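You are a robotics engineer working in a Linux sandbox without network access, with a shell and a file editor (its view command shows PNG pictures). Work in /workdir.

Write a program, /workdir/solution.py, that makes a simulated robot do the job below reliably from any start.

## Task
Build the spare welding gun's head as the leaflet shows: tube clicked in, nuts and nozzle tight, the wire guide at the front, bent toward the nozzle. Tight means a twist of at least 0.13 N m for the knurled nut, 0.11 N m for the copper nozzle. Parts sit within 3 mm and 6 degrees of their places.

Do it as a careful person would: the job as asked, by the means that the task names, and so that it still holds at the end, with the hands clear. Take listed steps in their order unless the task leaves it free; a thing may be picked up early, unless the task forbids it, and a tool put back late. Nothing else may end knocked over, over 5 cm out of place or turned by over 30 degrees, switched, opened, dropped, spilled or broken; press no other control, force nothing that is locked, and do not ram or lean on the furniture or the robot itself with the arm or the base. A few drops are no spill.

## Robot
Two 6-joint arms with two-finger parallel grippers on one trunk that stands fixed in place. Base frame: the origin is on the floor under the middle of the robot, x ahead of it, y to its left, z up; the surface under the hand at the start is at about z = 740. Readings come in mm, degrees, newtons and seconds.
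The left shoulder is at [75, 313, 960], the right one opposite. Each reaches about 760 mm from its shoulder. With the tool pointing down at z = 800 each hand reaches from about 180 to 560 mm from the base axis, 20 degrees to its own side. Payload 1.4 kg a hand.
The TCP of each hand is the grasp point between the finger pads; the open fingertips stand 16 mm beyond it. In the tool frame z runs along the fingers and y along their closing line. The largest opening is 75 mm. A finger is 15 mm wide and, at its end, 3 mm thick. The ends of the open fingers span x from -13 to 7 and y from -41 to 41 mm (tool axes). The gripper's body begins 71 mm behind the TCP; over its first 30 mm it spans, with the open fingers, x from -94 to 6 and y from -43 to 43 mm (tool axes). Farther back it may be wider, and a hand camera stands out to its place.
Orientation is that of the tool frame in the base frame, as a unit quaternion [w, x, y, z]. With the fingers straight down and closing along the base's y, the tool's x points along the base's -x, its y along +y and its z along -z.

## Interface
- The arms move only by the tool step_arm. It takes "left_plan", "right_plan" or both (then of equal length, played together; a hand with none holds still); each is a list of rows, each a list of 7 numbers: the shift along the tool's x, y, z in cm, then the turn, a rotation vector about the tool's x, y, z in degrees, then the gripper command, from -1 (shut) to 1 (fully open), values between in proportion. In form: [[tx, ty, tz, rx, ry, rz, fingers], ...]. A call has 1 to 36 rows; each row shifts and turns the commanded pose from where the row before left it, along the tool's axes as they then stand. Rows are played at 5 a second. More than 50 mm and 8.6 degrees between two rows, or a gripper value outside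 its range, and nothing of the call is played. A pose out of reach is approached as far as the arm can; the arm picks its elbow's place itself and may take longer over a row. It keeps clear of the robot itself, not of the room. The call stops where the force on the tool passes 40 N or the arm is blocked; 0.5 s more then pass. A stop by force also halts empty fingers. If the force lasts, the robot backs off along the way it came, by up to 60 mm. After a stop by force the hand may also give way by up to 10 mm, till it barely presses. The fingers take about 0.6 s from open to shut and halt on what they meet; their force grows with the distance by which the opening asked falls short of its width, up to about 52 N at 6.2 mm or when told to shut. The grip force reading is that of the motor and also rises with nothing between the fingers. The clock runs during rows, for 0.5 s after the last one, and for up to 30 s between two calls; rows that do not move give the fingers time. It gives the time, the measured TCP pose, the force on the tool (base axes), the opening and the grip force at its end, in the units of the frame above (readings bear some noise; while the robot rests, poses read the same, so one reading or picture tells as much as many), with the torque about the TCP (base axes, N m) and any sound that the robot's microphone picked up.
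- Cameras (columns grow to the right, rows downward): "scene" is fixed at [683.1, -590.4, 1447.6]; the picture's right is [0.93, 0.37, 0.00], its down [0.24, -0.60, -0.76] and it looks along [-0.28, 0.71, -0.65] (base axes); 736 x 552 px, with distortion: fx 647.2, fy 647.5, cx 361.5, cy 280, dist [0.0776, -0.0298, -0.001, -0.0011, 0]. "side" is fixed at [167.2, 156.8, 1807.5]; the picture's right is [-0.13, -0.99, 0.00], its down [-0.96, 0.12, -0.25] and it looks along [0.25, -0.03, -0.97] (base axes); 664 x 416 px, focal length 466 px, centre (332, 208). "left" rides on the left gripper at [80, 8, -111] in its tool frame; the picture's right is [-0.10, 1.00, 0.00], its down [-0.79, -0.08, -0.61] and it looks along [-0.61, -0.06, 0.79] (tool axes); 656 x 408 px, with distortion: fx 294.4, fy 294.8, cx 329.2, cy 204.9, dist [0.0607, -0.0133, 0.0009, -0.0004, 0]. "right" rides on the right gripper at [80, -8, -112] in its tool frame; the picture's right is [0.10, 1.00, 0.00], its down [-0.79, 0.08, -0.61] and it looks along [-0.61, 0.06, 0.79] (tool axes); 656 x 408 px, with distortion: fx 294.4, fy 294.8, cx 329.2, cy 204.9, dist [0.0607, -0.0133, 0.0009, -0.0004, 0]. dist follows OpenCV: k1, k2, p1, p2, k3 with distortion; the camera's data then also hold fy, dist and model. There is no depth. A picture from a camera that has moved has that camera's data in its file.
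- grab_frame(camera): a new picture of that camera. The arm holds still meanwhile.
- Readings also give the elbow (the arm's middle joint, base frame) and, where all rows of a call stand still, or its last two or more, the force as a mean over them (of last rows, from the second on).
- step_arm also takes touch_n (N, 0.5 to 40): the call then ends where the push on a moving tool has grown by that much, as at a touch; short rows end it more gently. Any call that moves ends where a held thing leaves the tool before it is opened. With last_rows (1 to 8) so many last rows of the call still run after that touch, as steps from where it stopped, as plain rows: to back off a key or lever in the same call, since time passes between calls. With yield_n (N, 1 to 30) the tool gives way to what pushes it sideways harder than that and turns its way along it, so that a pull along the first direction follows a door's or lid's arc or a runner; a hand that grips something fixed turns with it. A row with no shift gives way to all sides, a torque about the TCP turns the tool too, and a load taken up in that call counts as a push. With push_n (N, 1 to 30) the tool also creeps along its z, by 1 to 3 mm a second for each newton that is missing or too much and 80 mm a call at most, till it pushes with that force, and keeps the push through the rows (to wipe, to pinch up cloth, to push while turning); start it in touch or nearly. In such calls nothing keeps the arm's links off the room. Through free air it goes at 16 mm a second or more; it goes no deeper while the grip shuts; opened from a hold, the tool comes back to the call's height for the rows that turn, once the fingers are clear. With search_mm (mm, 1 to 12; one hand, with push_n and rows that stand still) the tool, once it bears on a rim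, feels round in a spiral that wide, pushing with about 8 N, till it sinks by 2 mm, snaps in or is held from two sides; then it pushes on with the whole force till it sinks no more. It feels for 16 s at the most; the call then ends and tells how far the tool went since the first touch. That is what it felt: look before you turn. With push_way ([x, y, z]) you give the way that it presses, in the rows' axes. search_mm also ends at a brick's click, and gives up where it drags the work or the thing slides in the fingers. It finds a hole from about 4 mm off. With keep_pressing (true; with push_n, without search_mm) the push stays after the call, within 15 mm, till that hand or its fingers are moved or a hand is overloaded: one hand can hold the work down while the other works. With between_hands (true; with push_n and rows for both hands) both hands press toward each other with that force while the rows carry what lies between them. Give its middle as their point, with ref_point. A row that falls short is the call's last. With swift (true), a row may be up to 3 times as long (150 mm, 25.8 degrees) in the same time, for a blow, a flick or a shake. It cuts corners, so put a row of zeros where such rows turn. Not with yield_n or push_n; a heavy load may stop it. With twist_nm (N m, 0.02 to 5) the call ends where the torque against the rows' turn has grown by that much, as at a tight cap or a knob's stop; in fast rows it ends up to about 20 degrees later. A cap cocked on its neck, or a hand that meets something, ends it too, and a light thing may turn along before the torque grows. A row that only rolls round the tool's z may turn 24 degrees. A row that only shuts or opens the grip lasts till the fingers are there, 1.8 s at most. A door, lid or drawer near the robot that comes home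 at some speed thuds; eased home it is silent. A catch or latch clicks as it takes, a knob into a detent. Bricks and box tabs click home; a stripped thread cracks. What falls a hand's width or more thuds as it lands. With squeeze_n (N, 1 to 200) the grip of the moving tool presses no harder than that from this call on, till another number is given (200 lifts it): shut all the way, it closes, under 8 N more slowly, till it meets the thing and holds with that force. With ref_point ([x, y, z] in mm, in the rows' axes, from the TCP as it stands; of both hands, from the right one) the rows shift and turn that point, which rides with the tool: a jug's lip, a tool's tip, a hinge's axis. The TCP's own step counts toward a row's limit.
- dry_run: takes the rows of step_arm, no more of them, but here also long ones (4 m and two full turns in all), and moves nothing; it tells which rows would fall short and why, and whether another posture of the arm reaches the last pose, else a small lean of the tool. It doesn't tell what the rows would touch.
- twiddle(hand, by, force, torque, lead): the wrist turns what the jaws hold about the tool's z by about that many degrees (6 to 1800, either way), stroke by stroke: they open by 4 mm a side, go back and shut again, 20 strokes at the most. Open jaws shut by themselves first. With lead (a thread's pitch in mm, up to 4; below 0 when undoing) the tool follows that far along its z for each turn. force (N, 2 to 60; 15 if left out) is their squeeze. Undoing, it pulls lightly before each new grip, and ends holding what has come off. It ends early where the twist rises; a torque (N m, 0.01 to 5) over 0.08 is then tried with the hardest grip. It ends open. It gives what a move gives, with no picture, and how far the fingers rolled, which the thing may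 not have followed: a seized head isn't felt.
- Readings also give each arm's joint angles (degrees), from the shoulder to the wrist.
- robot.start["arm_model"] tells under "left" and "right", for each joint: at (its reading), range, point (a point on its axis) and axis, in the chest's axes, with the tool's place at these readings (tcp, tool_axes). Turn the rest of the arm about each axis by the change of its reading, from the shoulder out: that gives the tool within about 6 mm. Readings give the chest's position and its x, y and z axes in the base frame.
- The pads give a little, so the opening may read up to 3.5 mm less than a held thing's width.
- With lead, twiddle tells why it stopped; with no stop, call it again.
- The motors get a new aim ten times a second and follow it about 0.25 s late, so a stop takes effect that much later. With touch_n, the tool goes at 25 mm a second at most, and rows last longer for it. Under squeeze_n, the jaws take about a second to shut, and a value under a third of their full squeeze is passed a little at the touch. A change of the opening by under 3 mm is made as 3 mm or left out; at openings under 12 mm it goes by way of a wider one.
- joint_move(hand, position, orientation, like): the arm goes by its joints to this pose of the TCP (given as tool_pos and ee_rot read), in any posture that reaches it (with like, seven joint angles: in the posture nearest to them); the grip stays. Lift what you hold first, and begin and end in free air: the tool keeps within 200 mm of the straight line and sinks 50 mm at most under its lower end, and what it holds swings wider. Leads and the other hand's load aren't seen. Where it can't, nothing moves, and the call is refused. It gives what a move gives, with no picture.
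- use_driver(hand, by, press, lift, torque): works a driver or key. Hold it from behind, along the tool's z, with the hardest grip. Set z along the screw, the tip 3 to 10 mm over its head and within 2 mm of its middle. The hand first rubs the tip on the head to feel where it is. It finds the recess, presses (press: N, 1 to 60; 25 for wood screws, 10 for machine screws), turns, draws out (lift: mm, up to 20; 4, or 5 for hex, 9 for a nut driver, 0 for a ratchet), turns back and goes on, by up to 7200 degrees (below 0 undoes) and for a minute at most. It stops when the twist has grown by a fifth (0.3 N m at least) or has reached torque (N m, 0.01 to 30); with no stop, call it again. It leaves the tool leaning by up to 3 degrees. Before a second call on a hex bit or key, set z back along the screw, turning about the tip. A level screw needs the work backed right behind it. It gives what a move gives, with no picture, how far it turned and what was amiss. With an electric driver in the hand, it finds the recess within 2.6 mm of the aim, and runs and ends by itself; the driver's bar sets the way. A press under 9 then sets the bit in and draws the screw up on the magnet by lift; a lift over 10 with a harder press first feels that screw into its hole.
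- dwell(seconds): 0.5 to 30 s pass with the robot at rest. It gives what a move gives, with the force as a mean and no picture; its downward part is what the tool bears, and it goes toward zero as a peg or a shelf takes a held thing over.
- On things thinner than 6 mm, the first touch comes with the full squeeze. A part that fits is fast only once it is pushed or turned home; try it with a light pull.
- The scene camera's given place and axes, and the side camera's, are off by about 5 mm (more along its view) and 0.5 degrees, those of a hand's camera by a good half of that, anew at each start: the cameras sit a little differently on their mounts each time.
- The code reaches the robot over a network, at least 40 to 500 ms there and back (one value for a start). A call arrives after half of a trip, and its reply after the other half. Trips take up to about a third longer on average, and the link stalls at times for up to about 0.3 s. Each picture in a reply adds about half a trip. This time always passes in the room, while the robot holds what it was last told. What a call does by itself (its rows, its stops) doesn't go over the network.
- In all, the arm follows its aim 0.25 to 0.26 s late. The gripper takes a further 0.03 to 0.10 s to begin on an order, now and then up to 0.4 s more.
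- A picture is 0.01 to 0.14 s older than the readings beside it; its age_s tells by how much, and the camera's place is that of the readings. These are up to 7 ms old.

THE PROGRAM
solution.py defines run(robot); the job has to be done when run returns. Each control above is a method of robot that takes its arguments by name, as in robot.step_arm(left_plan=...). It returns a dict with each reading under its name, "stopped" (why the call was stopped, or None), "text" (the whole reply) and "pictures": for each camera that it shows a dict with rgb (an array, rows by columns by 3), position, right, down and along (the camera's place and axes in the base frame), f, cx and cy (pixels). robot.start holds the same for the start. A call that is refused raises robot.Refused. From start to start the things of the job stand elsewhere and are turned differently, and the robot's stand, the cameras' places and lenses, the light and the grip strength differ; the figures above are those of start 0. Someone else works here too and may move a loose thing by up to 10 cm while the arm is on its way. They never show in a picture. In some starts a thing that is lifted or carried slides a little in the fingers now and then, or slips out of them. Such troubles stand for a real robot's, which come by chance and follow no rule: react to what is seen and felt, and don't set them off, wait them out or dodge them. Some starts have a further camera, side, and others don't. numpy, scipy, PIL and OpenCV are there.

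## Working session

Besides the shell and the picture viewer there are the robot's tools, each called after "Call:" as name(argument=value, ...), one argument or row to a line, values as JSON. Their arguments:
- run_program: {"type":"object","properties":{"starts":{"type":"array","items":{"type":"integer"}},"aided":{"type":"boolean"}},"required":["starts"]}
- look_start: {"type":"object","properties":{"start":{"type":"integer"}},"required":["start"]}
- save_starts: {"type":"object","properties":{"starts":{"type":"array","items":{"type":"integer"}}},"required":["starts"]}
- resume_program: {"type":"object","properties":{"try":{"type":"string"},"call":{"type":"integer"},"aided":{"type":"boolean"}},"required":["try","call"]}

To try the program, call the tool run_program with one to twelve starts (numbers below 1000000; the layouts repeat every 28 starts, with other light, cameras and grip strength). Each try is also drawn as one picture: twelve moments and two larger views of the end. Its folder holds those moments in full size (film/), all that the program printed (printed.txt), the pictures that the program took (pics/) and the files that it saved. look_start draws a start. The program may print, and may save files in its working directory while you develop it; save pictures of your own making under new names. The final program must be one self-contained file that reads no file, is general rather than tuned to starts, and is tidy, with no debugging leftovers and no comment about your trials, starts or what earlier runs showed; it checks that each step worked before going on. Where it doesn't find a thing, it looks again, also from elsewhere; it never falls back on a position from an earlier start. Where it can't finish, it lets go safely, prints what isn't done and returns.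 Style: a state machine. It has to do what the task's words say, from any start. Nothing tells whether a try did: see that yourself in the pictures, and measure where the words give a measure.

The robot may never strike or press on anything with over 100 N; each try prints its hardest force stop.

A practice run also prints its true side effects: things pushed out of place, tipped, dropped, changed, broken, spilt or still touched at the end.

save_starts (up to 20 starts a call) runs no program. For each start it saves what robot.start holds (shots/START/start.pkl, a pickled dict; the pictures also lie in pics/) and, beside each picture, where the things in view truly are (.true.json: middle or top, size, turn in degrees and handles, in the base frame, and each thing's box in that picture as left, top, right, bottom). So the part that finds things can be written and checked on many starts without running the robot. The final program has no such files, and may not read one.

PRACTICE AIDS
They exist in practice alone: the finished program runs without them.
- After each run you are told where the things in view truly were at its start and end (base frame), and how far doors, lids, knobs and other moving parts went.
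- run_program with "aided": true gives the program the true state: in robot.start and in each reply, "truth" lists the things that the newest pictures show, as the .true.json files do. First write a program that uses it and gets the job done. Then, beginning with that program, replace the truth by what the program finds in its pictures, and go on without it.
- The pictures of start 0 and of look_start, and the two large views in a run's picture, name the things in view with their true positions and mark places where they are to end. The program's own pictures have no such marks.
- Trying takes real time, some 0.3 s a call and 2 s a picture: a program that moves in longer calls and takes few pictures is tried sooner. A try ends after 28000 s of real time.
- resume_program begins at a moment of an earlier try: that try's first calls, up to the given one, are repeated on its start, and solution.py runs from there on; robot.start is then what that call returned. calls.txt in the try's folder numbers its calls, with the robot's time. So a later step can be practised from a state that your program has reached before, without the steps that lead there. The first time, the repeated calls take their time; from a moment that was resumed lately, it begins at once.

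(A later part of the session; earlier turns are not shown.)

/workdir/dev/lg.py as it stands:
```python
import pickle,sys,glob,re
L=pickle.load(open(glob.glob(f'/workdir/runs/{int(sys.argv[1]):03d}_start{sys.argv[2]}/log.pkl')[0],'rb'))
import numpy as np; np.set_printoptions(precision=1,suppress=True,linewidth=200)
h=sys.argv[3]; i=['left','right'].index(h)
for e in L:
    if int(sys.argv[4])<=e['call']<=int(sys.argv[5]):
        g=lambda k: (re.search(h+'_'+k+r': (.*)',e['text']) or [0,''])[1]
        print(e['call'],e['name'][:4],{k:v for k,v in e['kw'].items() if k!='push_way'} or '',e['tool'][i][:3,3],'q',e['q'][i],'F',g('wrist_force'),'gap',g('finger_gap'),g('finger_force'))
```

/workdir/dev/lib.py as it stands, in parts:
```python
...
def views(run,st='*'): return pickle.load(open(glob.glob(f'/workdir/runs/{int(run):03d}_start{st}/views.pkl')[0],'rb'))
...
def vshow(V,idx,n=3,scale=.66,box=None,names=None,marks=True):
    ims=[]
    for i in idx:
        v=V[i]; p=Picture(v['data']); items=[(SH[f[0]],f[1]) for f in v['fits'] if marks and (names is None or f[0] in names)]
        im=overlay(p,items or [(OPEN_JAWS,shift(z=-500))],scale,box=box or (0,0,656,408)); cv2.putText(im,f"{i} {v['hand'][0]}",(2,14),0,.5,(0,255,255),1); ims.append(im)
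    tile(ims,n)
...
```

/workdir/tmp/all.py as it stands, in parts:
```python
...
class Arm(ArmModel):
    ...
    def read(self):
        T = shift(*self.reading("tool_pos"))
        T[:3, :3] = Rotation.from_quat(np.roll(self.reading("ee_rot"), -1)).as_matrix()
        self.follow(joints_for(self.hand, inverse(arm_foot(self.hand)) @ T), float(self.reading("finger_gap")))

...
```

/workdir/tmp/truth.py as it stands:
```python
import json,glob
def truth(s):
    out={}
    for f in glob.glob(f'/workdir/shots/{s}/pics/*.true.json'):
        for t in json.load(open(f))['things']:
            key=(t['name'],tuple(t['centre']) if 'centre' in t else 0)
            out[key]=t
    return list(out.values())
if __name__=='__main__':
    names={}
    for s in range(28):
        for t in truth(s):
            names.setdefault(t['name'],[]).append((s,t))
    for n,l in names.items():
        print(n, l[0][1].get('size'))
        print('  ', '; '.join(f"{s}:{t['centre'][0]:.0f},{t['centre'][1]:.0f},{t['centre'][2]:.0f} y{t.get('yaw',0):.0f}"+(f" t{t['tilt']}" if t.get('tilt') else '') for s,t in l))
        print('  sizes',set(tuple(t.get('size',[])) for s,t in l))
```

Call:
run_program(
  starts=[0,14,3,21],
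  aided=true,
)

```text
start 0: the program ran to its end; ended at 735 s after 397 calls; force stops 0; side effects: none; picture: runs/034_start0/film.png
truly, at the start (base frame, mm): collimator lens middle [354.0, 302.0, 746.0], turned 110.0 degrees; focus lens middle [538.0, 261.0, 746.0], turned 149.0 degrees; seal frame middle [503.0, 400.0, 744.0], turned 180.0 degrees; cover glass middle [614.0, 359.0, 746.0], turned 39.0 degrees; front plate middle [368.0, 173.0, 752.0], turned -41.0 degrees; guide arm middle [563.0, 161.0, 746.0], turned 60.0 degrees; wire guide middle [561.0, -182.0, 800.0], turned -90.0 degrees; knurled nut middle [448.0, 187.0, 750.0], turned -75.0 degrees; knurled nut middle [378.0, 87.0, 750.0], turned 177.0 degrees; scale tube middle [483.0, -182.0, 783.0], turned -90.0 degrees; copper nozzle middle [397.0, -244.0, 749.0], turned 171.0 degrees; blue work t-shirt middle [496.0, -558.0, 777.0], its own corners (two of the hem, then the upper outer ends) [[398.0, -598.0, 742.0], [491.0, -525.0, 743.0], [405.0, -445.0, 741.0], [448.0, -615.0, 741.0]], the middle of its top edge [603.0, -456.0, 742.0], 14% lying open
truly, at the end (base frame, mm): collimator lens middle [498.0, 68.0, 828.0], turned -90.0 degrees; focus lens middle [498.0, 68.0, 840.0], turned 90.0 degrees; seal frame middle [498.0, 68.0, 850.0], turned 90.0 degrees; cover glass middle [498.0, 68.0, 861.0], turned -90.0 degrees; front plate middle [498.0, 68.0, 879.0], turned -90.0 degrees; guide arm middle [563.0, 161.0, 746.0], turned 60.0 degrees; wire guide middle [561.0, -182.0, 800.0], turned -90.0 degrees; knurled nut middle [448.0, 187.0, 750.0], turned -75.0 degrees; knurled nut middle [498.0, 94.0, 890.0], turned 27.0 degrees; scale tube middle [483.0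, -182.0, 783.0], turned -90.0 degrees; copper nozzle middle [397.0, -244.0, 749.0], turned 171.0 degrees; blue work t-shirt middle [496.0, -558.0, 777.0], its own corners (two of the hem, then the upper outer ends) [[398.0, -598.0, 742.0], [491.0, -525.0, 743.0], [405.0, -445.0, 741.0], [448.0, -615.0, 741.0]], the middle of its top edge [603.0, -456.0, 742.0], 14% lying open
The collimator lens is in its place.
The focus lens is in its place.
The seal frame is in its place.
The cover glass is in its place.
The front plate is in its place.
[219] Trouble in fit: the knurled nut does not go in.
[280] Trouble in screw: the hand lost the knurled nut or was stopped while turning it.
[295] Trouble in screw: the knurled nut is not between the fingers.
[315] Trouble in screw: the hand lost the knurled nut or was stopped while turning it.
[330] Trouble in screw: the knurled nut is not between the fingers.
[348] Trouble in screw: the hand lost the knurled nut or was stopped while turning it.
[363] Trouble in screw: the knurled nut is not between the fingers.
[379] Trouble in screw: the knurled nut is not between the fingers.
[396] Trouble in screw: the hand lost the knurled nut or was stopped while turning it.
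Not done: knurled nut.
Not done: knurled nut.
Not done: scale tube.
Not done: guide arm.
Not done: copper nozzle.
Not done: wire guide.
end: calls 397 t=734.8 real=1008 todo 6

start 14: the program ran to its end; ended at 733 s after 375 calls; force stops 0; side effects: none; picture: runs/034_start14/film.png
truly, at the start (base frame, mm): collimator lens middle [397.0, -111.0, 746.0], turned -1.0 degrees; focus lens middle [591.0, 60.0, 746.0], turned -155.0 degrees; seal frame middle [619.0, -79.0, 744.0], turned 155.0 degrees; cover glass middle [485.0, 61.0, 746.0], turned -47.0 degrees; front plate middle [525.0, 230.0, 752.0], turned 168.0 degrees; guide arm middle [439.0, -186.0, 746.0], turned -116.0 degrees; wire guide middle [561.0, -332.0, 800.0], turned -90.0 degrees; knurled nut middle [373.0, 48.0, 750.0], turned 120.0 degrees; knurled nut middle [347.0, -61.0, 750.0], turned -91.0 degrees; scale tube middle [483.0, -332.0, 783.0], turned -90.0 degrees; copper nozzle middle [410.0, -246.0, 758.0], turned -96.0 degrees
truly, at the end (base frame, mm): collimator lens middle [498.0, -82.0, 828.0], turned 90.0 degrees; focus lens middle [498.0, -83.0, 840.0], turned -90.0 degrees; seal frame middle [498.0, -83.0, 850.0], turned -90.0 degrees; cover glass middle [498.0, -82.0, 861.0], turned -90.0 degrees; front plate middle [498.0, -83.0, 879.0], turned 90.0 degrees; guide arm middle [439.0, -186.0, 746.0], turned -116.0 degrees; wire guide middle [561.0, -332.0, 800.0], turned -90.0 degrees; knurled nut middle [373.0, 48.0, 750.0], turned 120.0 degrees; knurled nut middle [498.0, -56.0, 890.0], turned -114.0 degrees; scale tube middle [483.0, -332.0, 783.0], turned -90.0 degrees; copper nozzle middle [410.0, -246.0, 758.0], turned -96.0 degrees
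The collimator lens is in its place.
The focus lens is in its place.
The seal frame is in its place.
The cover glass is in its place.
The front plate is in its place.
[247] Trouble in screw: the hand lost the knurled nut or was stopped while turning it.
[262] Trouble in screw: the hand lost the knurled nut or was stopped while turning it.
[278] Trouble in screw: the knurled nut is not between the fingers.
[295] Trouble in screw: the hand lost the knurled nut or was stopped while turning it.
[313] Trouble in screw: the hand lost the knurled nut or was stopped while turning it.
[328] Trouble in screw: the knurled nut is not between the fingers.
[343] Trouble in screw: the hand lost the knurled nut or was stopped while turning it.
[358] Trouble in screw: the knurled nut is not between the fingers.
[374] Trouble in screw: the knurled nut is not between the fingers.
Not done: knurled nut.
Not done: knurled nut.
Not done: scale tube.
Not done: guide arm.
Not done: copper nozzle.
Not done: wire guide.
end: calls 375 t=732.6 real=940 todo 6

start 3: the program ran to its end; ended at 768 s after 410 calls; force stops 0; side effects: none; picture: runs/034_start3/film.png
truly, at the start (base frame, mm): collimator lens middle [618.0, 73.0, 746.0], turned 21.0 degrees; focus lens middle [476.0, 317.0, 746.0], turned -155.0 degrees; seal frame middle [366.0, 237.0, 744.0], turned -48.0 degrees; cover glass middle [568.0, 288.0, 746.0], turned -80.0 degrees; front plate middle [542.0, 188.0, 752.0], turned -142.0 degrees; guide arm middle [370.0, -335.0, 746.0], turned -24.0 degrees; wire guide middle [561.0, -232.0, 800.0], turned -90.0 degrees; knurled nut middle [461.0, 181.0, 750.0], turned -27.0 degrees; knurled nut middle [379.0, 61.0, 750.0], turned -77.0 degrees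; scale tube middle [483.0, -232.0, 783.0], turned -90.0 degrees; copper nozzle middle [321.0, -225.0, 758.0], turned -104.0 degrees
truly, at the end (base frame, mm): collimator lens middle [498.0, 18.0, 828.0], turned -90.0 degrees; focus lens middle [498.0, 18.0, 840.0], turned 90.0 degrees; seal frame middle [498.0, 18.0, 850.0], turned -90.0 degrees; cover glass middle [498.0, 18.0, 861.0], turned -90.0 degrees; front plate middle [498.0, 17.0, 879.0], turned 90.0 degrees; guide arm middle [370.0, -335.0, 746.0], turned -24.0 degrees; wire guide middle [561.0, -232.0, 800.0], turned -90.0 degrees; knurled nut middle [461.0, 181.0, 750.0], turned -27.0 degrees; knurled nut middle [498.0, 44.0, 890.0], turned -81.0 degrees; scale tube middle [483.0, -232.0, 783.0], turned -90.0 degrees; copper nozzle middle [321.0, -225.0, 758.0], turned -104.0 degrees; blue work t-shirt middle [496.0, -608.0, 777.0], its own corners (two of the hem, then the upper outer ends) [[398.0, -648.0, 742.0], [491.0, -575.0, 743.0], [405.0, -495.0, 741.0], [448.0, -665.0, 741.0]], the middle of its top edge [603.0, -506.0, 742.0], 14% lying open
The collimator lens is in its place.
[68] Trouble in take: the focus lens slipped out of the fingers.
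The focus lens is in its place.
The seal frame is in its place.
The cover glass is in its place.
The front plate is in its place.
[279] Trouble in screw: the hand lost the knurled nut or was stopped while turning it.
[292] Trouble in screw: the hand lost the knurled nut or was stopped while turning it.
[309] Trouble in screw: the hand lost the knurled nut or was stopped while turning it.
[325] Trouble in screw: the hand lost the knurled nut or was stopped while turning it.
[341] Trouble in screw: the knurled nut is not between the fingers.
[356] Trouble in screw: the knurled nut is not between the fingers.
[375] Trouble in screw: the knurled nut is not between the fingers.
[393] Trouble in screw: the knurled nut is not between the fingers.
[409] Trouble in screw: the knurled nut is not between the fingers.
Not done: knurled nut.
Not done: knurled nut.
Not done: scale tube.
Not done: guide arm.
Not done: copper nozzle.
Not done: wire guide.
end: calls 410 t=767.5 real=1011 todo 6

start 21: the program ran to its end; ended at 829 s after 396 calls; force stops 0; side effects: none; picture: runs/034_start21/film.png
truly, at the start (base frame, mm): collimator lens middle [316.0, 280.0, 746.0], turned -18.0 degrees; focus lens middle [439.0, 274.0, 746.0], turned 78.0 degrees; seal frame middle [633.0, 351.0, 744.0], turned 35.0 degrees; cover glass middle [577.0, 234.0, 746.0], turned -142.0 degrees; front plate middle [634.0, -41.0, 752.0], turned -178.0 degrees; guide arm middle [452.0, -95.0, 746.0], turned 55.0 degrees; wire guide middle [561.0, -182.0, 800.0], turned -90.0 degrees; knurled nut middle [286.0, 205.0, 750.0], turned -54.0 degrees; knurled nut middle [451.0, -37.0, 750.0], turned -50.0 degrees; scale tube middle [483.0, -182.0, 783.0], turned -90.0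 degrees; copper nozzle middle [300.0, -133.0, 758.0], turned -92.0 degrees; blue work t-shirt middle [496.0, -559.0, 777.0], its own corners (two of the hem, then the upper outer ends) [[397.0, -599.0, 742.0], [490.0, -525.0, 743.0], [405.0, -445.0, 741.0], [448.0, -615.0, 741.0]], the middle of its top edge [603.0, -456.0, 742.0], 14% lying open
truly, at the end (base frame, mm): collimator lens middle [498.0, 68.0, 828.0], turned 89.0 degrees; focus lens middle [499.0, 67.0, 840.0], turned -90.0 degrees; seal frame middle [498.0, 67.0, 850.0], turned -90.0 degrees; cover glass middle [498.0, 67.0, 861.0], turned 90.0 degrees; front plate middle [499.0, 67.0, 879.0], turned -90.0 degrees; guide arm middle [452.0, -95.0, 746.0], turned 55.0 degrees; wire guide middle [561.0, -182.0, 800.0], turned -90.0 degrees; knurled nut middle [498.0, 94.0, 891.0], turned -80.0 degrees; knurled nut middle [451.0, -37.0, 750.0], turned -50.0 degrees; scale tube middle [483.0, -182.0, 783.0], turned -90.0 degrees; copper nozzle middle [300.0, -133.0, 758.0], turned -92.0 degrees; blue work t-shirt middle [496.0, -559.0, 777.0], its own corners (two of the hem, then the upper outer ends) [[397.0, -599.0, 742.0], [490.0, -525.0, 743.0], [405.0, -445.0, 741.0], [448.0, -615.0, 741.0]], the middle of its top edge [603.0, -456.0, 742.0], 14% lying open
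The collimator lens is in its place.
The focus lens is in its place.
The seal frame is in its place.
The cover glass is in its place.
The front plate is in its place.
[214] Trouble in fit: the knurled nut does not go in.
[279] Trouble in screw: the hand lost the knurled nut or was stopped while turning it.
[296] Trouble in screw: the knurled nut is not between the fingers.
[315] Trouble in screw: the hand lost the knurled nut or was stopped while turning it.
[328] Trouble in screw: the hand lost the knurled nut or was stopped while turning it.
[349] Trouble in screw: the hand lost the knurled nut or was stopped while turning it.
[365] Trouble in screw: the knurled nut is not between the fingers.
[378] Trouble in screw: the hand lost the knurled nut or was stopped while turning it.
[395] Trouble in screw: the hand lost the knurled nut or was stopped while turning it.
Not done: knurled nut.
Not done: knurled nut.
Not done: scale tube.
Not done: guide arm.
Not done: copper nozzle.
Not done: wire guide.
end: calls 396 t=828.9 real=1089 todo 6
```

```bash
cd /workdir; sed -n '/PLAN knurled/,$p' runs/034_start0/trace.txt | cut -c1-210 | head -110
```

```text
[161] t=246 PLAN knurled nut
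  left width 20 open 38 skew 0 tilt 20->20 tcp [3.7 -3.7 23.7] FIT at [-18.7 -120.2 0.0] lean 0
[161] t=246 APPROACH knurled nut
   v44 gun q0.82 c0.92 n91; coll q0.84 c0.70 n36; cove q0.89 c0.77 n27; knur q0.74 c0.97 n80; knur q0.71 c0.91 n70
[163] t=260 TAKE knurled nut
[170] t=267 FIT knurled nut
  [174] hover  off [-2.6 4.9 2.7] rot [0.4 0.1 0.0] lead [3.5 -1.2 -1.3] F [1.5 0.7 0.6] v46 knur q0.57 c0.95 n53 [503.0, 97.0, 902.0] yaw 58.0 tilt 1 z [891.0, 913.0]
  [176] hover  off [-2.1 -0.0 0.4] rot [-0.3 0.4 0.0] lead [5.0 -0.6 2.1] F [-2.8 1.7 -1.5] v47 knur q0.59 c0.98 n53 [498.0, 96.0, 899.0] yaw 58.0 tilt 0 z [889.0, 910.0]
  [178] hover  off [0.4 -0.2 3.2] rot [-0.2 0.3 -0.0] lead [3.9 -0.6 2.0] F [-4.0 1.8 -0.2] v48 knur q0.58 c0.98 n53 [498.0, 93.0, 902.0] yaw 58.0 tilt 0 z [892.0, 913.0]
  [179] land   off [-0.8 0.0 -4.5] rot [-0.2 0.4 -0.0] lead [4.9 -0.6 1.4] F [1.1 -0.5 -1.6] 
  [180] search off [-2.0 1.6 0.7] rot [1.3 -1.9 -0.1] lead [7.3 -1.6 5.6] F [-4.6 1.9 6.4] 
  [181] resync off [-1.1 1.2 2.4] rot [1.3 -1.9 -0.1] lead [-0.9 0.4 -1.7] F [-1.7 0.3 -1.1] 
  [182] pull   off [-1.6 -0.4 20.7] rot [1.0 -1.7 -0.2] lead [-0.3 1.8 2.1] F [-2.6 1.0 -1.5] 
  [185] hover  off [-1.8 3.0 7.6] rot [0.2 -0.0 0.4] lead [1.4 -0.5 -1.6] F [-0.3 0.3 1.2] v49 knur q0.56 c0.94 n53 [501.0, 96.0, 907.0] yaw 61.0 tilt 2 z [896.0, 918.0]
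  [187] hover  off [-0.1 0.0 2.8] rot [-0.3 0.6 0.0] lead [1.8 -0.0 0.6] F [3.9 -0.7 0.3] v50 knur q0.57 c0.97 n52 [498.0, 94.0, 902.0] yaw 61.0 tilt 2 z [891.0, 913.0]
  [189] hover  off [0.9 0.1 2.9] rot [-0.3 0.7 -0.0] lead [1.3 -0.1 1.3] F [1.5 -1.1 -0.2] v51 knur q0.59 c0.96 n53 [498.0, 93.0, 902.0] yaw 60.0 tilt 2 z [891.0, 913.0]
  [191] land   off [-1.0 0.2 -4.8] rot [0.3 0.8 0.2] lead [3.4 -0.0 -2.0] F [0.5 0.1 1.5] 
  [192] search off [-1.8 1.4 0.7] rot [0.9 -1.3 0.0] lead [5.1 -1.2 1.8] F [-6.7 1.1 6.5] 
  [193] resync off [-0.5 0.6 3.0] rot [0.9 -1.5 -0.1] lead [-1.3 0.8 -2.3] F [-1.1 0.4 -0.5] 
  [194] pull   off [-1.4 -0.5 16.9] rot [0.1 -1.1 -0.2] lead [-0.3 1.7 5.8] F [-0.3 -0.1 -1.3] 
  [197] hover  off [-2.1 2.0 9.8] rot [0.3 0.2 0.2] lead [0.6 0.3 -0.5] F [0.3 -0.8 0.1] v52 knur q0.62 c0.93 n56 [500.0, 96.0, 909.0] yaw 61.0 tilt 1 z [899.0, 920.0]
  [199] hover  off [-2.6 1.3 5.9] rot [0.0 0.6 0.3] lead [1.2 0.2 -0.7] F [0.7 -0.4 -0.5] v53 knur q0.60 c0.94 n54 [499.0, 97.0, 905.0] yaw 61.0 tilt 1 z [894.0, 916.0]
  [201] hover  off [-1.9 0.8 3.4] rot [-0.2 0.3 -0.3] lead [1.7 0.1 0.5] F [1.8 -0.4 -0.3] v54 knur q0.58 c0.95 n54 [499.0, 96.0, 902.0] yaw 60.0 tilt 1 z [892.0, 913.0]
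  [203] hover  off [-0.3 0.7 2.3] rot [-0.3 -0.1 0.2] lead [0.7 0.2 2.1] F [2.1 -0.3 0.2] v55 knur q0.56 c0.95 n54 [499.0, 94.0, 901.0] yaw 61.0 tilt 0 z [891.0, 912.0]
  [204] land   off [-1.3 0.6 -4.8] rot [-0.3 -0.1 0.3] lead [1.8 0.3 1.8] F [3.5 -1.9 1.8] 
  [205] search off [-2.4 1.5 1.1] rot [-0.4 -1.3 -0.1] lead [3.3 -0.8 5.1] F [-7.5 1.5 7.2] 
  [206] resync off [-0.8 0.6 3.1] rot [-0.2 -1.5 -0.2] lead [-1.5 1.0 -2.0] F [-0.5 -1.0 -1.0] 
  [207] pull   off [-1.9 0.5 20.4] rot [-0.6 -1.3 -0.4] lead [-0.3 0.9 2.7] F [-5.6 1.7 -3.0] 
  [210] hover  off [-2.0 -0.1 2.8] rot [-0.2 0.3 0.3] lead [1.4 -0.0 2.9] F [4.9 -0.7 0.0] v56 knur q0.51 c0.96 n56 [498.0, 96.0, 902.0] yaw 62.0 tilt 1 z [891.0, 912.0]
  [212] hover  off [-0.2 -0.3 6.3] rot [0.2 0.4 -0.1] lead [0.9 -0.3 0.7] F [0.9 0.0 0.1] v57 knur q0.56 c0.94 n55 [498.0, 94.0, 905.0] yaw 61.0 tilt 1 z [895.0, 916.0]
  [214] hover  off [-0.3 -1.3 3.0] rot [0.0 0.6 0.0] lead [0.9 -0.0 2.2] F [3.9 0.0 1.5] v58 knur q0.57 c0.95 n55 [497.0, 94.0, 902.0] yaw 62.0 tilt 1 z [891.0, 912.0]
  [215] land   off [-0.3 0.1 -4.6] rot [0.3 0.3 0.2] lead [1.5 -1.2 1.8] F [2.3 -0.2 0.4] 
  [216] search off [-1.8 1.3 0.3] rot [0.0 -1.3 -0.1] lead [3.5 -2.7 6.2] F [-10.2 3.3 5.4] 
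  [217] resync off [0.4 0.0 2.7] rot [0.0 -1.5 -0.4] lead [-2.1 1.3 -2.4] F [-1.1 0.3 -1.6] 
  [218] pull   off [-0.8 0.1 19.2] rot [-0.3 -1.2 -0.4] lead [-0.8 1.1 3.1] F [-1.4 -0.4 -0.4] 
[219] TROUBLE the knurled nut does not go in
[219] t=394 RECOVER knurled nut
[222] t=398 SET_DOWN knurled nut
[228] t=407 PLAN knurled nut
  left width 20 open 38 skew 0 tilt 30->30 tcp [3.6 -1.0 21.5] FIT at [185.0 -105.0 0.0] lean 0
[228] t=407 APPROACH knurled nut
   v60 knur q0.77 c0.81 n84; wire FAIL q0.53 c0.89 n31
[230] t=413 TAKE knurled nut
[238] t=420 FIT knurled nut
  [242] hover  off [-2.1 3.9 4.5] rot [0.4 0.2 -0.0] lead [1.4 -0.6 -1.5] F [0.7 -0.3 1.6] v62 knur q0.61 c0.96 n62 [502.0, 96.0, 904.0] yaw 31.0 tilt 1 z [893.0, 914.0]
  [244] hover  off [-1.0 1.4 2.9] rot [-0.0 0.1 0.2] lead [1.6 -1.1 -0.5] F [0.6 0.4 1.1] v63 knur q0.61 c0.96 n62 [499.0, 95.0, 902.0] yaw 32.0 tilt 0 z [891.0, 913.0]
  [246] hover  off [-0.5 0.3 1.7] rot [-0.2 0.1 0.2] lead [1.9 -1.0 1.8] F [2.2 0.8 0.9] v64 knur q0.59 c0.96 n62 [498.0, 94.0, 901.0] yaw 32.0 tilt 0 z [890.0, 911.0]
  [247] land   off [-0.2 -0.0 -4.0] rot [-0.1 0.1 0.2] lead [1.8 -0.9 0.6] F [2.2 -0.1 0.0] 
  [248] search off [-3.6 2.0 0.2] rot [-0.2 -5.6 -3.3] lead [7.6 -3.4 5.7] F [-10.1 -1.8 5.6] 
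  [249] resync off [-0.7 1.0 2.6] rot [-0.1 -6.2 -3.7] lead [-2.8 1.0 -2.4] F [-4.2 0.1 -1.0] 
  [250] pull   off [-0.9 0.3 4.0] rot [-0.5 -5.1 -4.3] lead [-2.9 1.6 18.2] F [-5.6 -1.0 -9.3] 
[252] t=458 CHECK knurled nut
  inspect [-0.2 0.0 4.2 -0.2 -0.3 -0.0] v65 knur q0.77 c0.97 n89 [498.0, 94.0, 894.0] yaw 27.0 tilt 0 z [884.0, 905.0]
== checkpoint 5s call 253 t=457.7 real=670
[253] t=458 SCREW knurled nut
  screwing left arc 135.0 tilt 40 tip 12.0
  [263] stroke 0.1 -> 135 False calls 2 gap 17.9 M 0.02 F [-2.6 0.0 -0.9] off [-2.0 0.1 -0.1]
  [267] stroke 0.1 -> 135 False calls 4 gap 17.9 M 0.1 F [-7.3 1.0 -1.4] off [-1.3 0.5 -1.5]
  [270] stroke 0.1 -> 135 False calls 3 gap 17.9 M 0.01 F [-2.1 -0.2 -0.9] off [-1.3 -0.1 -1.8]
  [273] stroke 0.1 -> 135 False calls 3 gap 17.9 M 0.03 F [-3.8 0.6 -0.2] off [-0.9 0.2 -1.7]
  [276] stroke 0.1 -> 135 False calls 3 gap 17.9 M 0.01 F [-3.4 1.2 -2.0] off [-1.3 -0.2 -2.4]
   [280] stopped: stopped in row 20 (left hand): the held thing left the tool (c=m)
[280] TROUBLE the hand lost the knurled nut or was stopped while turning it
[280] t=544 RECOVER knurled nut
[283] t=548 CHECK knurled nut
  inspect [0.4 0.1 1.8 -0.3 -0.5 -0.0] v67 knur q0.80 c0.95 n84 [498.0, 94.0, 892.0] yaw -63.0 tilt 0 z [882.0, 903.0]
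== checkpoint 5s call 284 t=547.6 real=783
[284] t=548 SCREW knurled nut
  screwing left arc 135.0 tilt 40 tip 12.0
  [293] stroke 0.1 -> 135 False calls 2 gap 17.9 M 0.08 F [-7.7 1.3 -2.1] off [-3.3 0.3 -0.2]
[295] TROUBLE the knurled nut is not between the fingers
[295] t=572 RECOVER knurled nut
[298] t=576 CHECK knurled nut
  inspect [0.9 0.1 1.9 0.1 -0.1 0.0] v69 knur q0.71 c0.94 n86 [498.0, 94.0, 892.0] yaw 147.0 tilt 0 z [881.0, 902.0]
== checkpoint 5s call 299 t=576.2 real=810
[299] t=576 SCREW knurled nut
  screwing left arc 135.0 tilt 40 tip 12.0
  [311] stroke 0.1 -> 135 False calls 3 gap 17.9 M 0.05 F [-2.8 0.4 -1.2] off [-3.5 0.1 0.9]
   [315] stopped: stopped in row 4 (left hand): the held thing left the tool (c=m)
[315] TROUBLE the hand lost the knurled nut or was stopped while turning it
[315] t=602 RECOVER knurled nut
[318] t=606 CHECK knurled nut
  inspect [0.8 -0.0 1.5 0.2 0.1 -0.0] v71 knur q0.74 c0.89 n84 [498.0, 94.0, 892.0] yaw 12.0 tilt 0 z [881.0, 902.0]
== checkpoint 5s call 319 t=606.3 real=844
[319] t=606 SCREW knurled nut
  screwing left arc 135.0 tilt 40 tip 12.0
  [328] stroke 0.1 -> 135 False calls 2 gap 18.2 M 0.05 F [-3.5 0.9 -0.6] off [-3.9 0.3 -0.4]
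   [330] stopped: stopped in row 2 (left hand): the held thing left the tool (c=m)
[330] TROUBLE the knurled nut is not between the fingers
[330] t=627 RECOVER knurled nut
[333] t=631 CHECK knurled nut
  inspect [0.8 0.1 1.2 0.2 0.1 0.0] v73 knur q0.69 c0.96 n87 [498.0, 94.0, 891.0] yaw -147.0 tilt 0 z [881.0, 902.0]
== checkpoint 5s call 334 t=630.7 real=872
[334] t=631 SCREW knurled nut
  screwing left arc 135.0 tilt 40 tip 12.0
  [343] stroke 0.1 -> 135 False calls 2 gap 17.9 M 0.09 F [-7.7 2.0 0.5] off [-3.0 -0.1 -1.9]
   [348] stopped: stopped in row 3 (left hand): the held thing left the tool (c=m)
[348] TROUBLE the hand lost the knurled nut or was stopped while turning it
[348] t=653 RECOVER knurled nut
[351] t=657 CHECK knurled nut
  inspect [0.7 -0.1 0.8 0.1 0.2 -0.0] v75 knur q0.71 c0.91 n85 [498.0, 94.0, 891.0] yaw 81.0 tilt 0 z [881.0, 902.0]
== checkpoint 5s call 352 t=657.0 real=909
[352] t=657 SCREW knurled nut
  screwing left arc 135.0 tilt 40 tip 12.0
  [361] stroke 0.1 -> 135 False calls 2 gap 16.6 M 0.03 F [-7.7 -0.2 -2.4] off [0.2 -0.8 1.0]
[363] TROUBLE the knurled nut is not between the fingers
[363] t=677 RECOVER knurled nut
[366] t=681 CHECK knurled nut
  inspect [0.7 0.0 0.5 0.2 0.0 0.0] v77 knur q0.71 c0.95 n87 [498.0, 94.0, 891.0] yaw -67.0 tilt 0 z [880.0, 901.0]
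== checkpoint 5s call 367 t=681.2 real=941
```

```bash
cd /workdir; python dev/lg.py 34 0 left 253 296 | cut -c1-200; ls runs/034_start0 runs/034_start0/film
```

```text
253 grab {'camera': 'left'} [-55.4  -2.5 188.7] q [ 15.2  32.4  76.   51.8  56.7 -59.8] F  gap  
254 step  [-13.  -16.  201.3] q [ 36.4  40.6  60.1  70.3 127.6  77. ] F [0.2, -1.1, 0.7] gap 31.4 0.0
255 grab {'camera': 'left'} [-13.  -16.  201.3] q [ 36.4  40.6  60.1  70.3 127.6  77. ] F  gap  
256 step  [-13.2  -9.2 189.7] q [ 35.7  41.5  61.2  67.2 127.8  75.7] F [2.5, -3.0, 1.1] gap 31.4 0.0
257 step  [-19.9  -5.5 177.9] q [ 34.8  41.7  63.5  64.7 127.7  74.6] F [1.5, -0.8, 1.9] gap 31.4 0.1
258 step  [-25.9  -1.6 171.6] q [ 34.   41.5  65.5  62.2 127.8  73.5] F [3.7, -3.1, 0.4] gap 31.4 0.0
259 step  [-26.2   1.  170.9] q [ 33.7  41.7  65.3  61.8 127.8  73.4] F [-4.8, 3.9, -1.2] gap 31.4 0.1
260 step  [-30.1   4.5 170.4] q [ 33.2  41.5  65.9  60.7 127.9  72.9] F [1.0, -1.6, 0.6] gap 31.4 0.1
261 step  [-30.2   3.4 167.3] q [ 33.1  41.6  66.2  60.6 127.6  72.8] F [-4.6, 3.2, -1.0] gap 31.4 0.1
262 step {'squeeze_n': 200} [-29.6   3.  167.6] q [ 33.2  41.6  66.2  60.6 127.5  72.9] F [0.3, -0.2, 0.8] gap 18.2 51.7
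263 step {'twist_nm': 0.1} [-23.6   0.1 167.4] q [ 17.5  37.   74.3  50.6  51.5 -69.3] F [-2.6, 0.0, -0.9] gap 17.9 51.7
264 step  [-32.3   4.5 168.4] q [ 32.7  41.2  66.5  60.3 126.9  72.3] F [-5.4, 3.6, -1.6] gap 31.0 0.0
265 step  [-29.    3.5 167.8] q [ 33.2  41.5  66.3  60.4 127.4  72.8] F [-5.0, 2.9, -0.7] gap 31.0 0.0
266 step {'squeeze_n': 200} [-28.5   2.8 166.8] q [ 33.4  41.8  65.9  60.9 127.5  73. ] F [-1.7, 3.2, 0.0] gap 18.2 51.9
267 step {'twist_nm': 0.1} [-22.9   0.5 165.9] q [ 17.8  37.4  73.8  50.9  52.2 -69.2] F [-7.3, 1.0, -1.4] gap 17.9 52.1
268 step  [-28.7   3.1 166.5] q [ 33.3  41.8  66.1  60.7 127.4  72.9] F [-4.5, 4.4, -2.0] gap 31.0 0.1
269 step {'squeeze_n': 200} [-28.5   3.  166. ] q [ 33.3  42.   65.8  60.9 127.4  72.9] F [-1.4, 0.9, 0.6] gap 17.9 51.7
270 step {'twist_nm': 0.1} [-22.9  -0.1 165.6] q [ 17.8  37.1  74.3  50.4  52.4 -68.8] F [-2.1, -0.2, -0.9] gap 17.9 51.8
271 step  [-28.5   2.5 166.3] q [ 33.3  41.4  66.8  60.  127.2  72.4] F [-4.4, 3.0, -1.2] gap 31.0 0.1
272 step {'squeeze_n': 200} [-28.4   2.7 166.4] q [ 33.4  41.8  66.   60.8 127.5  73. ] F [-1.2, 2.2, -1.2] gap 18.2 52.4
273 step {'twist_nm': 0.1} [-22.5   0.2 165.7] q [ 17.8  37.3  74.   50.6  52.3 -69. ] F [-3.8, 0.6, -0.2] gap 17.9 52.6
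274 step  [-29.2   2.5 165.9] q [ 33.3  41.8  66.1  60.8 127.4  72.6] F [1.5, -0.5, 0.0] gap 31.0 0.0
275 step {'squeeze_n': 200} [-28.4   3.  165.9] q [ 33.4  41.8  66.2  60.5 127.6  72.7] F [0.3, -1.5, 1.5] gap 17.9 51.8
276 step {'twist_nm': 0.1} [-22.9  -0.2 165.1] q [ 17.9  37.3  74.1  50.6  52.4 -69.1] F [-3.4, 1.2, -2.0] gap 17.9 51.7
277 step  [-28.9   3.  165.4] q [ 33.3  41.8  66.4  60.3 127.5  72.3] F [-2.7, 2.5, -0.5] gap 31.0 0.2
278 step  [-28.7   3.7 166.3] q [ 33.4  41.9  66.1  60.6 127.7  72.9] F [-0.9, 1.1, -1.2] gap 31.0 0.0
279 step {'squeeze_n': 200} [-29.1   3.3 166.5] q [ 33.4  41.8  66.2  60.7 127.7  73.3] F [-0.3, 1.4, -0.9] gap 17.6 52.4
280 step {'twist_nm': 0.1} [-16.9   1.  171.5] q [ 18.2  36.5  74.4  49.2  51.6 -67.3] F [0.9, -0.2, 0.4] gap 0.0 39.7
281 join {'hand': 'left', 'position': [502.79999999999995, 79.39999999999998, 918.9999999999999], 'orientation': [0.28291909670585913, 0.6728076045337219, 0.6448156090999265, -0.2269351058382687], 'li
282 step  [-16.7   0.7 171.3] q [ 18.2  36.7  74.2  49.4  51.5 -67.4] F [-1.6, -0.8, -0.3] gap 0.0 39.5
283 step  [-16.2  -0.  197.4] q [ 18.3  36.5  68.4  55.8  51.7 -67.3] F [-2.1, 1.0, -1.9] gap 0.0 39.8
284 grab {'camera': 'left'} [-16.2  -0.  197.4] q [ 18.3  36.5  68.4  55.8  51.7 -67.3] F  gap  
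285 step  [-12.2 -16.  199.8] q [ 36.3  41.   59.5  70.6 127.4  76.8] F [2.7, -2.0, 0.9] gap 31.0 0.0
286 grab {'camera': 'left'} [-12.2 -16.  199.8] q [ 36.3  41.   59.5  70.6 127.4  76.8] F  gap  
287 step  [-13.1  -9.4 191.1] q [ 36.   41.8  60.4  67.8 127.9  75.8] F [1.0, -1.1, -0.1] gap 31.0 0.0
288 step  [-20.7  -4.9 179.3] q [ 34.9  41.9  62.9  65.  127.8  75. ] F [1.2, -1.5, 0.8] gap 31.0 0.1
289 step  [-25.1  -0.9 174.3] q [ 34.2  41.8  64.3  63.1 127.9  74.2] F [1.9, -2.6, 1.9] gap 31.0 0.1
290 step  [-28.7   0.9 167.3] q [ 33.6  41.7  66.1  61.  127.7  72.9] F [3.8, -2.9, 0.7] gap 31.0 0.1
291 step  [-30.3   2.  167. ] q [ 33.4  41.9  65.9  61.  127.8  72.7] F [-2.5, 0.9, -0.7] gap 31.0 0.1
292 step {'squeeze_n': 200} [-30.4   2.5 167.9] q [ 33.4  42.   65.5  61.4 127.8  73. ] F [0.7, -1.4, 0.4] gap 17.9 51.7
293 step {'twist_nm': 0.1} [-24.9   0.3 167.2] q [ 17.4  37.   74.3  50.7  51.7 -69.5] F [-7.7, 1.3, -2.1] gap 17.9 52.0
294 step  [-30.7   3.8 168.9] q [ 33.   41.5  65.9  60.8 127.2  72.3] F [-3.4, 2.9, -2.2] gap 31.0 0.0
295 step {'squeeze_n': 200} [-32.9   7.1 170.6] q [ 32.8  41.5  65.9  60.4 127.9  72.4] F [0.1, -0.2, 0.5] gap 0.0 40.6
296 join {'hand': 'left', 'position': [503.1, 96.6, 913.4], 'orientation': [0.3180143109659975, -0.3510157960662424, 0.8730392876519364, 0.11600522035237655], 'like': [32.80857716409779, 41.4752025741
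runs/034_start0:
calls.txt
ck_0.pkl
ck_1.pkl
ck_2.pkl
ck_3.pkl
ck_4.pkl
ck_5.pkl
ck_5s.pkl
film
film.png
log.pkl
pics
printed.txt
solution.py
trace.txt
views.pkl

runs/034_start0/film:
00_0s.png
01_28s.png
02_61s.png
03_87s.png
04_113s.png
05_146s.png
06_198s.png
07_246s.png
08_329s.png
09_451s.png
10_599s.png
11_735s.png
```

View /workdir/runs/034_start0/film.png

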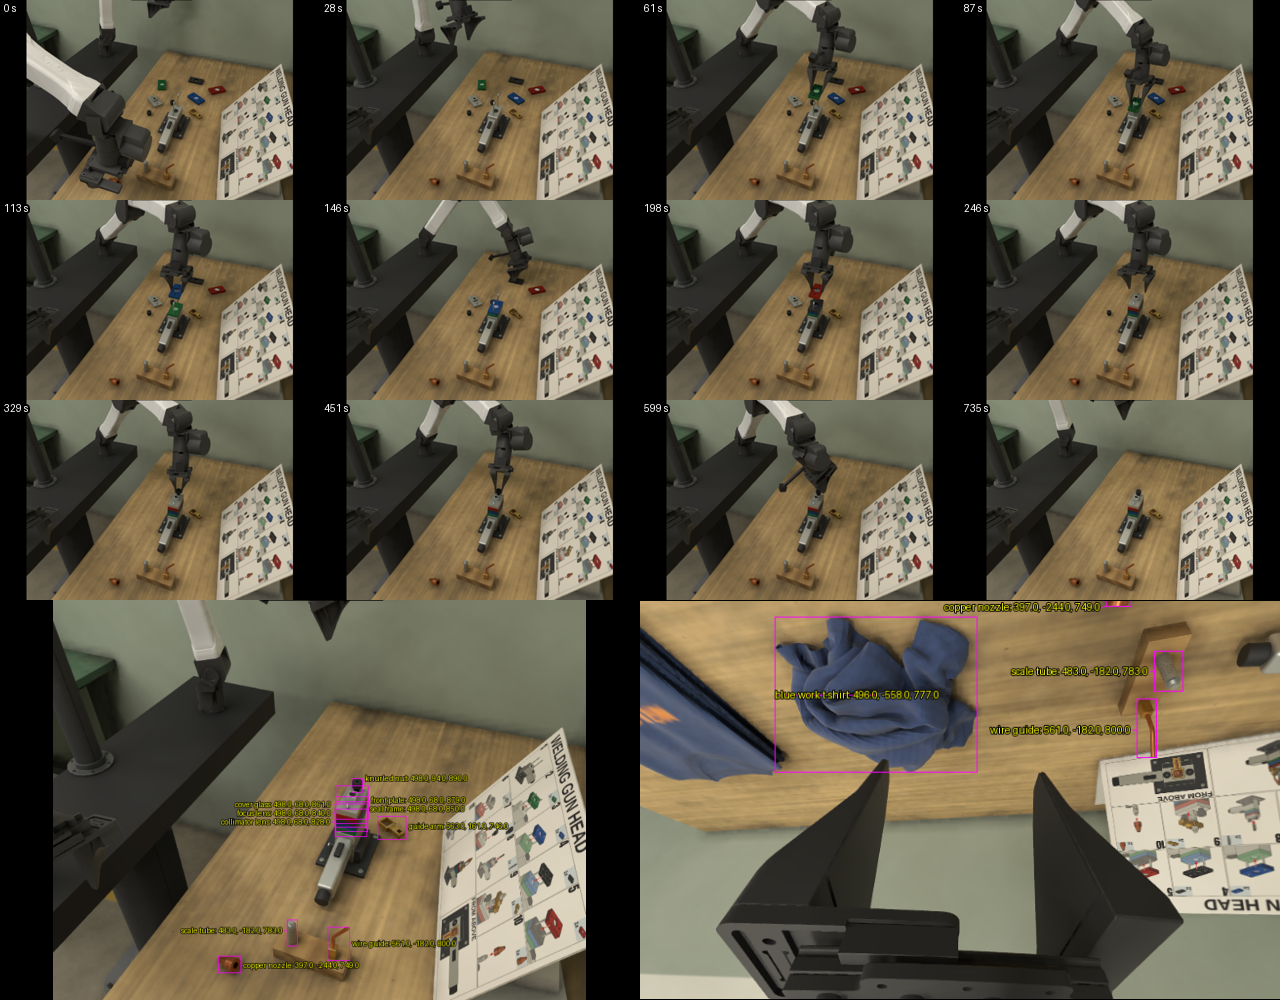

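```bash
cd /workdir; cat > tmp/q5.py <<'E'
exec(open('/workdir/dev/lib.py').read())
V=views(34,0)
for i in range(65,72): print(i,V[i]['call'],[(f[0][:5],f[2],round(f[3],2),f[6],f[7].round(1).tolist()) for f in V[i]['fits']])
vshow(V,[65,66,67,68],2,1.0)
E
python tmp/q5.py
```

```text
65 253 [('gun', np.True_, np.float64(0.88), 56, [-1.1, 0.6, 0.4, -0.1, 0.0, 0.0]), ('colli', np.True_, np.float64(0.88), 28, [-0.5, -0.1, -0.1, 0.0, 0.1, 0.1]), ('focus', np.True_, np.float64(0.89), 28, [-0.1, 0.2, 0.0, -0.0, 0.0, -0.0]), ('seal ', np.True_, np.float64(0.86), 32, [-0.3, -0.0, -0.1, -0.0, 0.2, -0.0]), ('cover', np.True_, np.float64(0.89), 20, [0.2, 0.0, -0.1, -0.0, -0.1, 0.0]), ('front', np.True_, np.float64(0.76), 61, [0.2, 0.1, 0.3, -0.1, 0.0, 0.0]), ('knurl', np.True_, np.float64(0.77), 89, [0.4, -0.3, 4.5, -0.4, -0.5, 0.0])]
66 255 [('cover', np.True_, np.float64(0.87), 23, [-1.2, 1.8, 0.0, -0.0, 0.1, -0.1]), ('front', np.True_, np.float64(0.77), 137, [-0.7, 0.2, -0.4, 0.6, 0.4, 0.3])]
67 284 [('cover', np.True_, np.float64(0.89), 29, [0.0, -0.1, -0.1, 0.2, 0.3, -0.2]), ('front', np.True_, np.float64(0.81), 97, [0.8, 0.1, -0.1, -0.1, 0.1, -0.5]), ('knurl', np.True_, np.float64(0.8), 84, [1.1, -0.3, 2.3, -0.5, -1.0, -0.0])]
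68 286 [('seal ', np.True_, np.float64(0.81), 36, [2.0, 0.5, 0.9, -0.0, -1.0, 0.3]), ('cover', np.True_, np.float64(0.87), 41, [-0.3, -0.2, -0.3, -0.6, 0.2, -0.3]), ('front', np.True_, np.float64(0.79), 141, [0.3, 0.4, -0.4, 0.5, 0.7, -0.2])]
69 299 [('front', np.True_, np.float64(0.81), 106, [1.2, 0.6, -0.0, 0.7, 0.5, 0.1]), ('knurl', np.True_, np.float64(0.71), 86, [1.0, 0.4, 2.1, 0.3, -0.3, 0.0])]
70 301 [('cover', np.True_, np.float64(0.87), 37, [0.4, 0.6, -0.1, 0.1, 0.0, -0.0]), ('front', np.True_, np.float64(0.81), 155, [0.2, 0.6, 0.0, 0.6, 0.4, -0.2])]
71 319 [('front', np.True_, np.float64(0.83), 123, [1.2, 0.6, -0.0, 0.7, 0.4, -0.0]), ('knurl', np.True_, np.float64(0.74), 84, [1.0, 0.4, 1.8, 0.4, -0.1, 0.0])]
```

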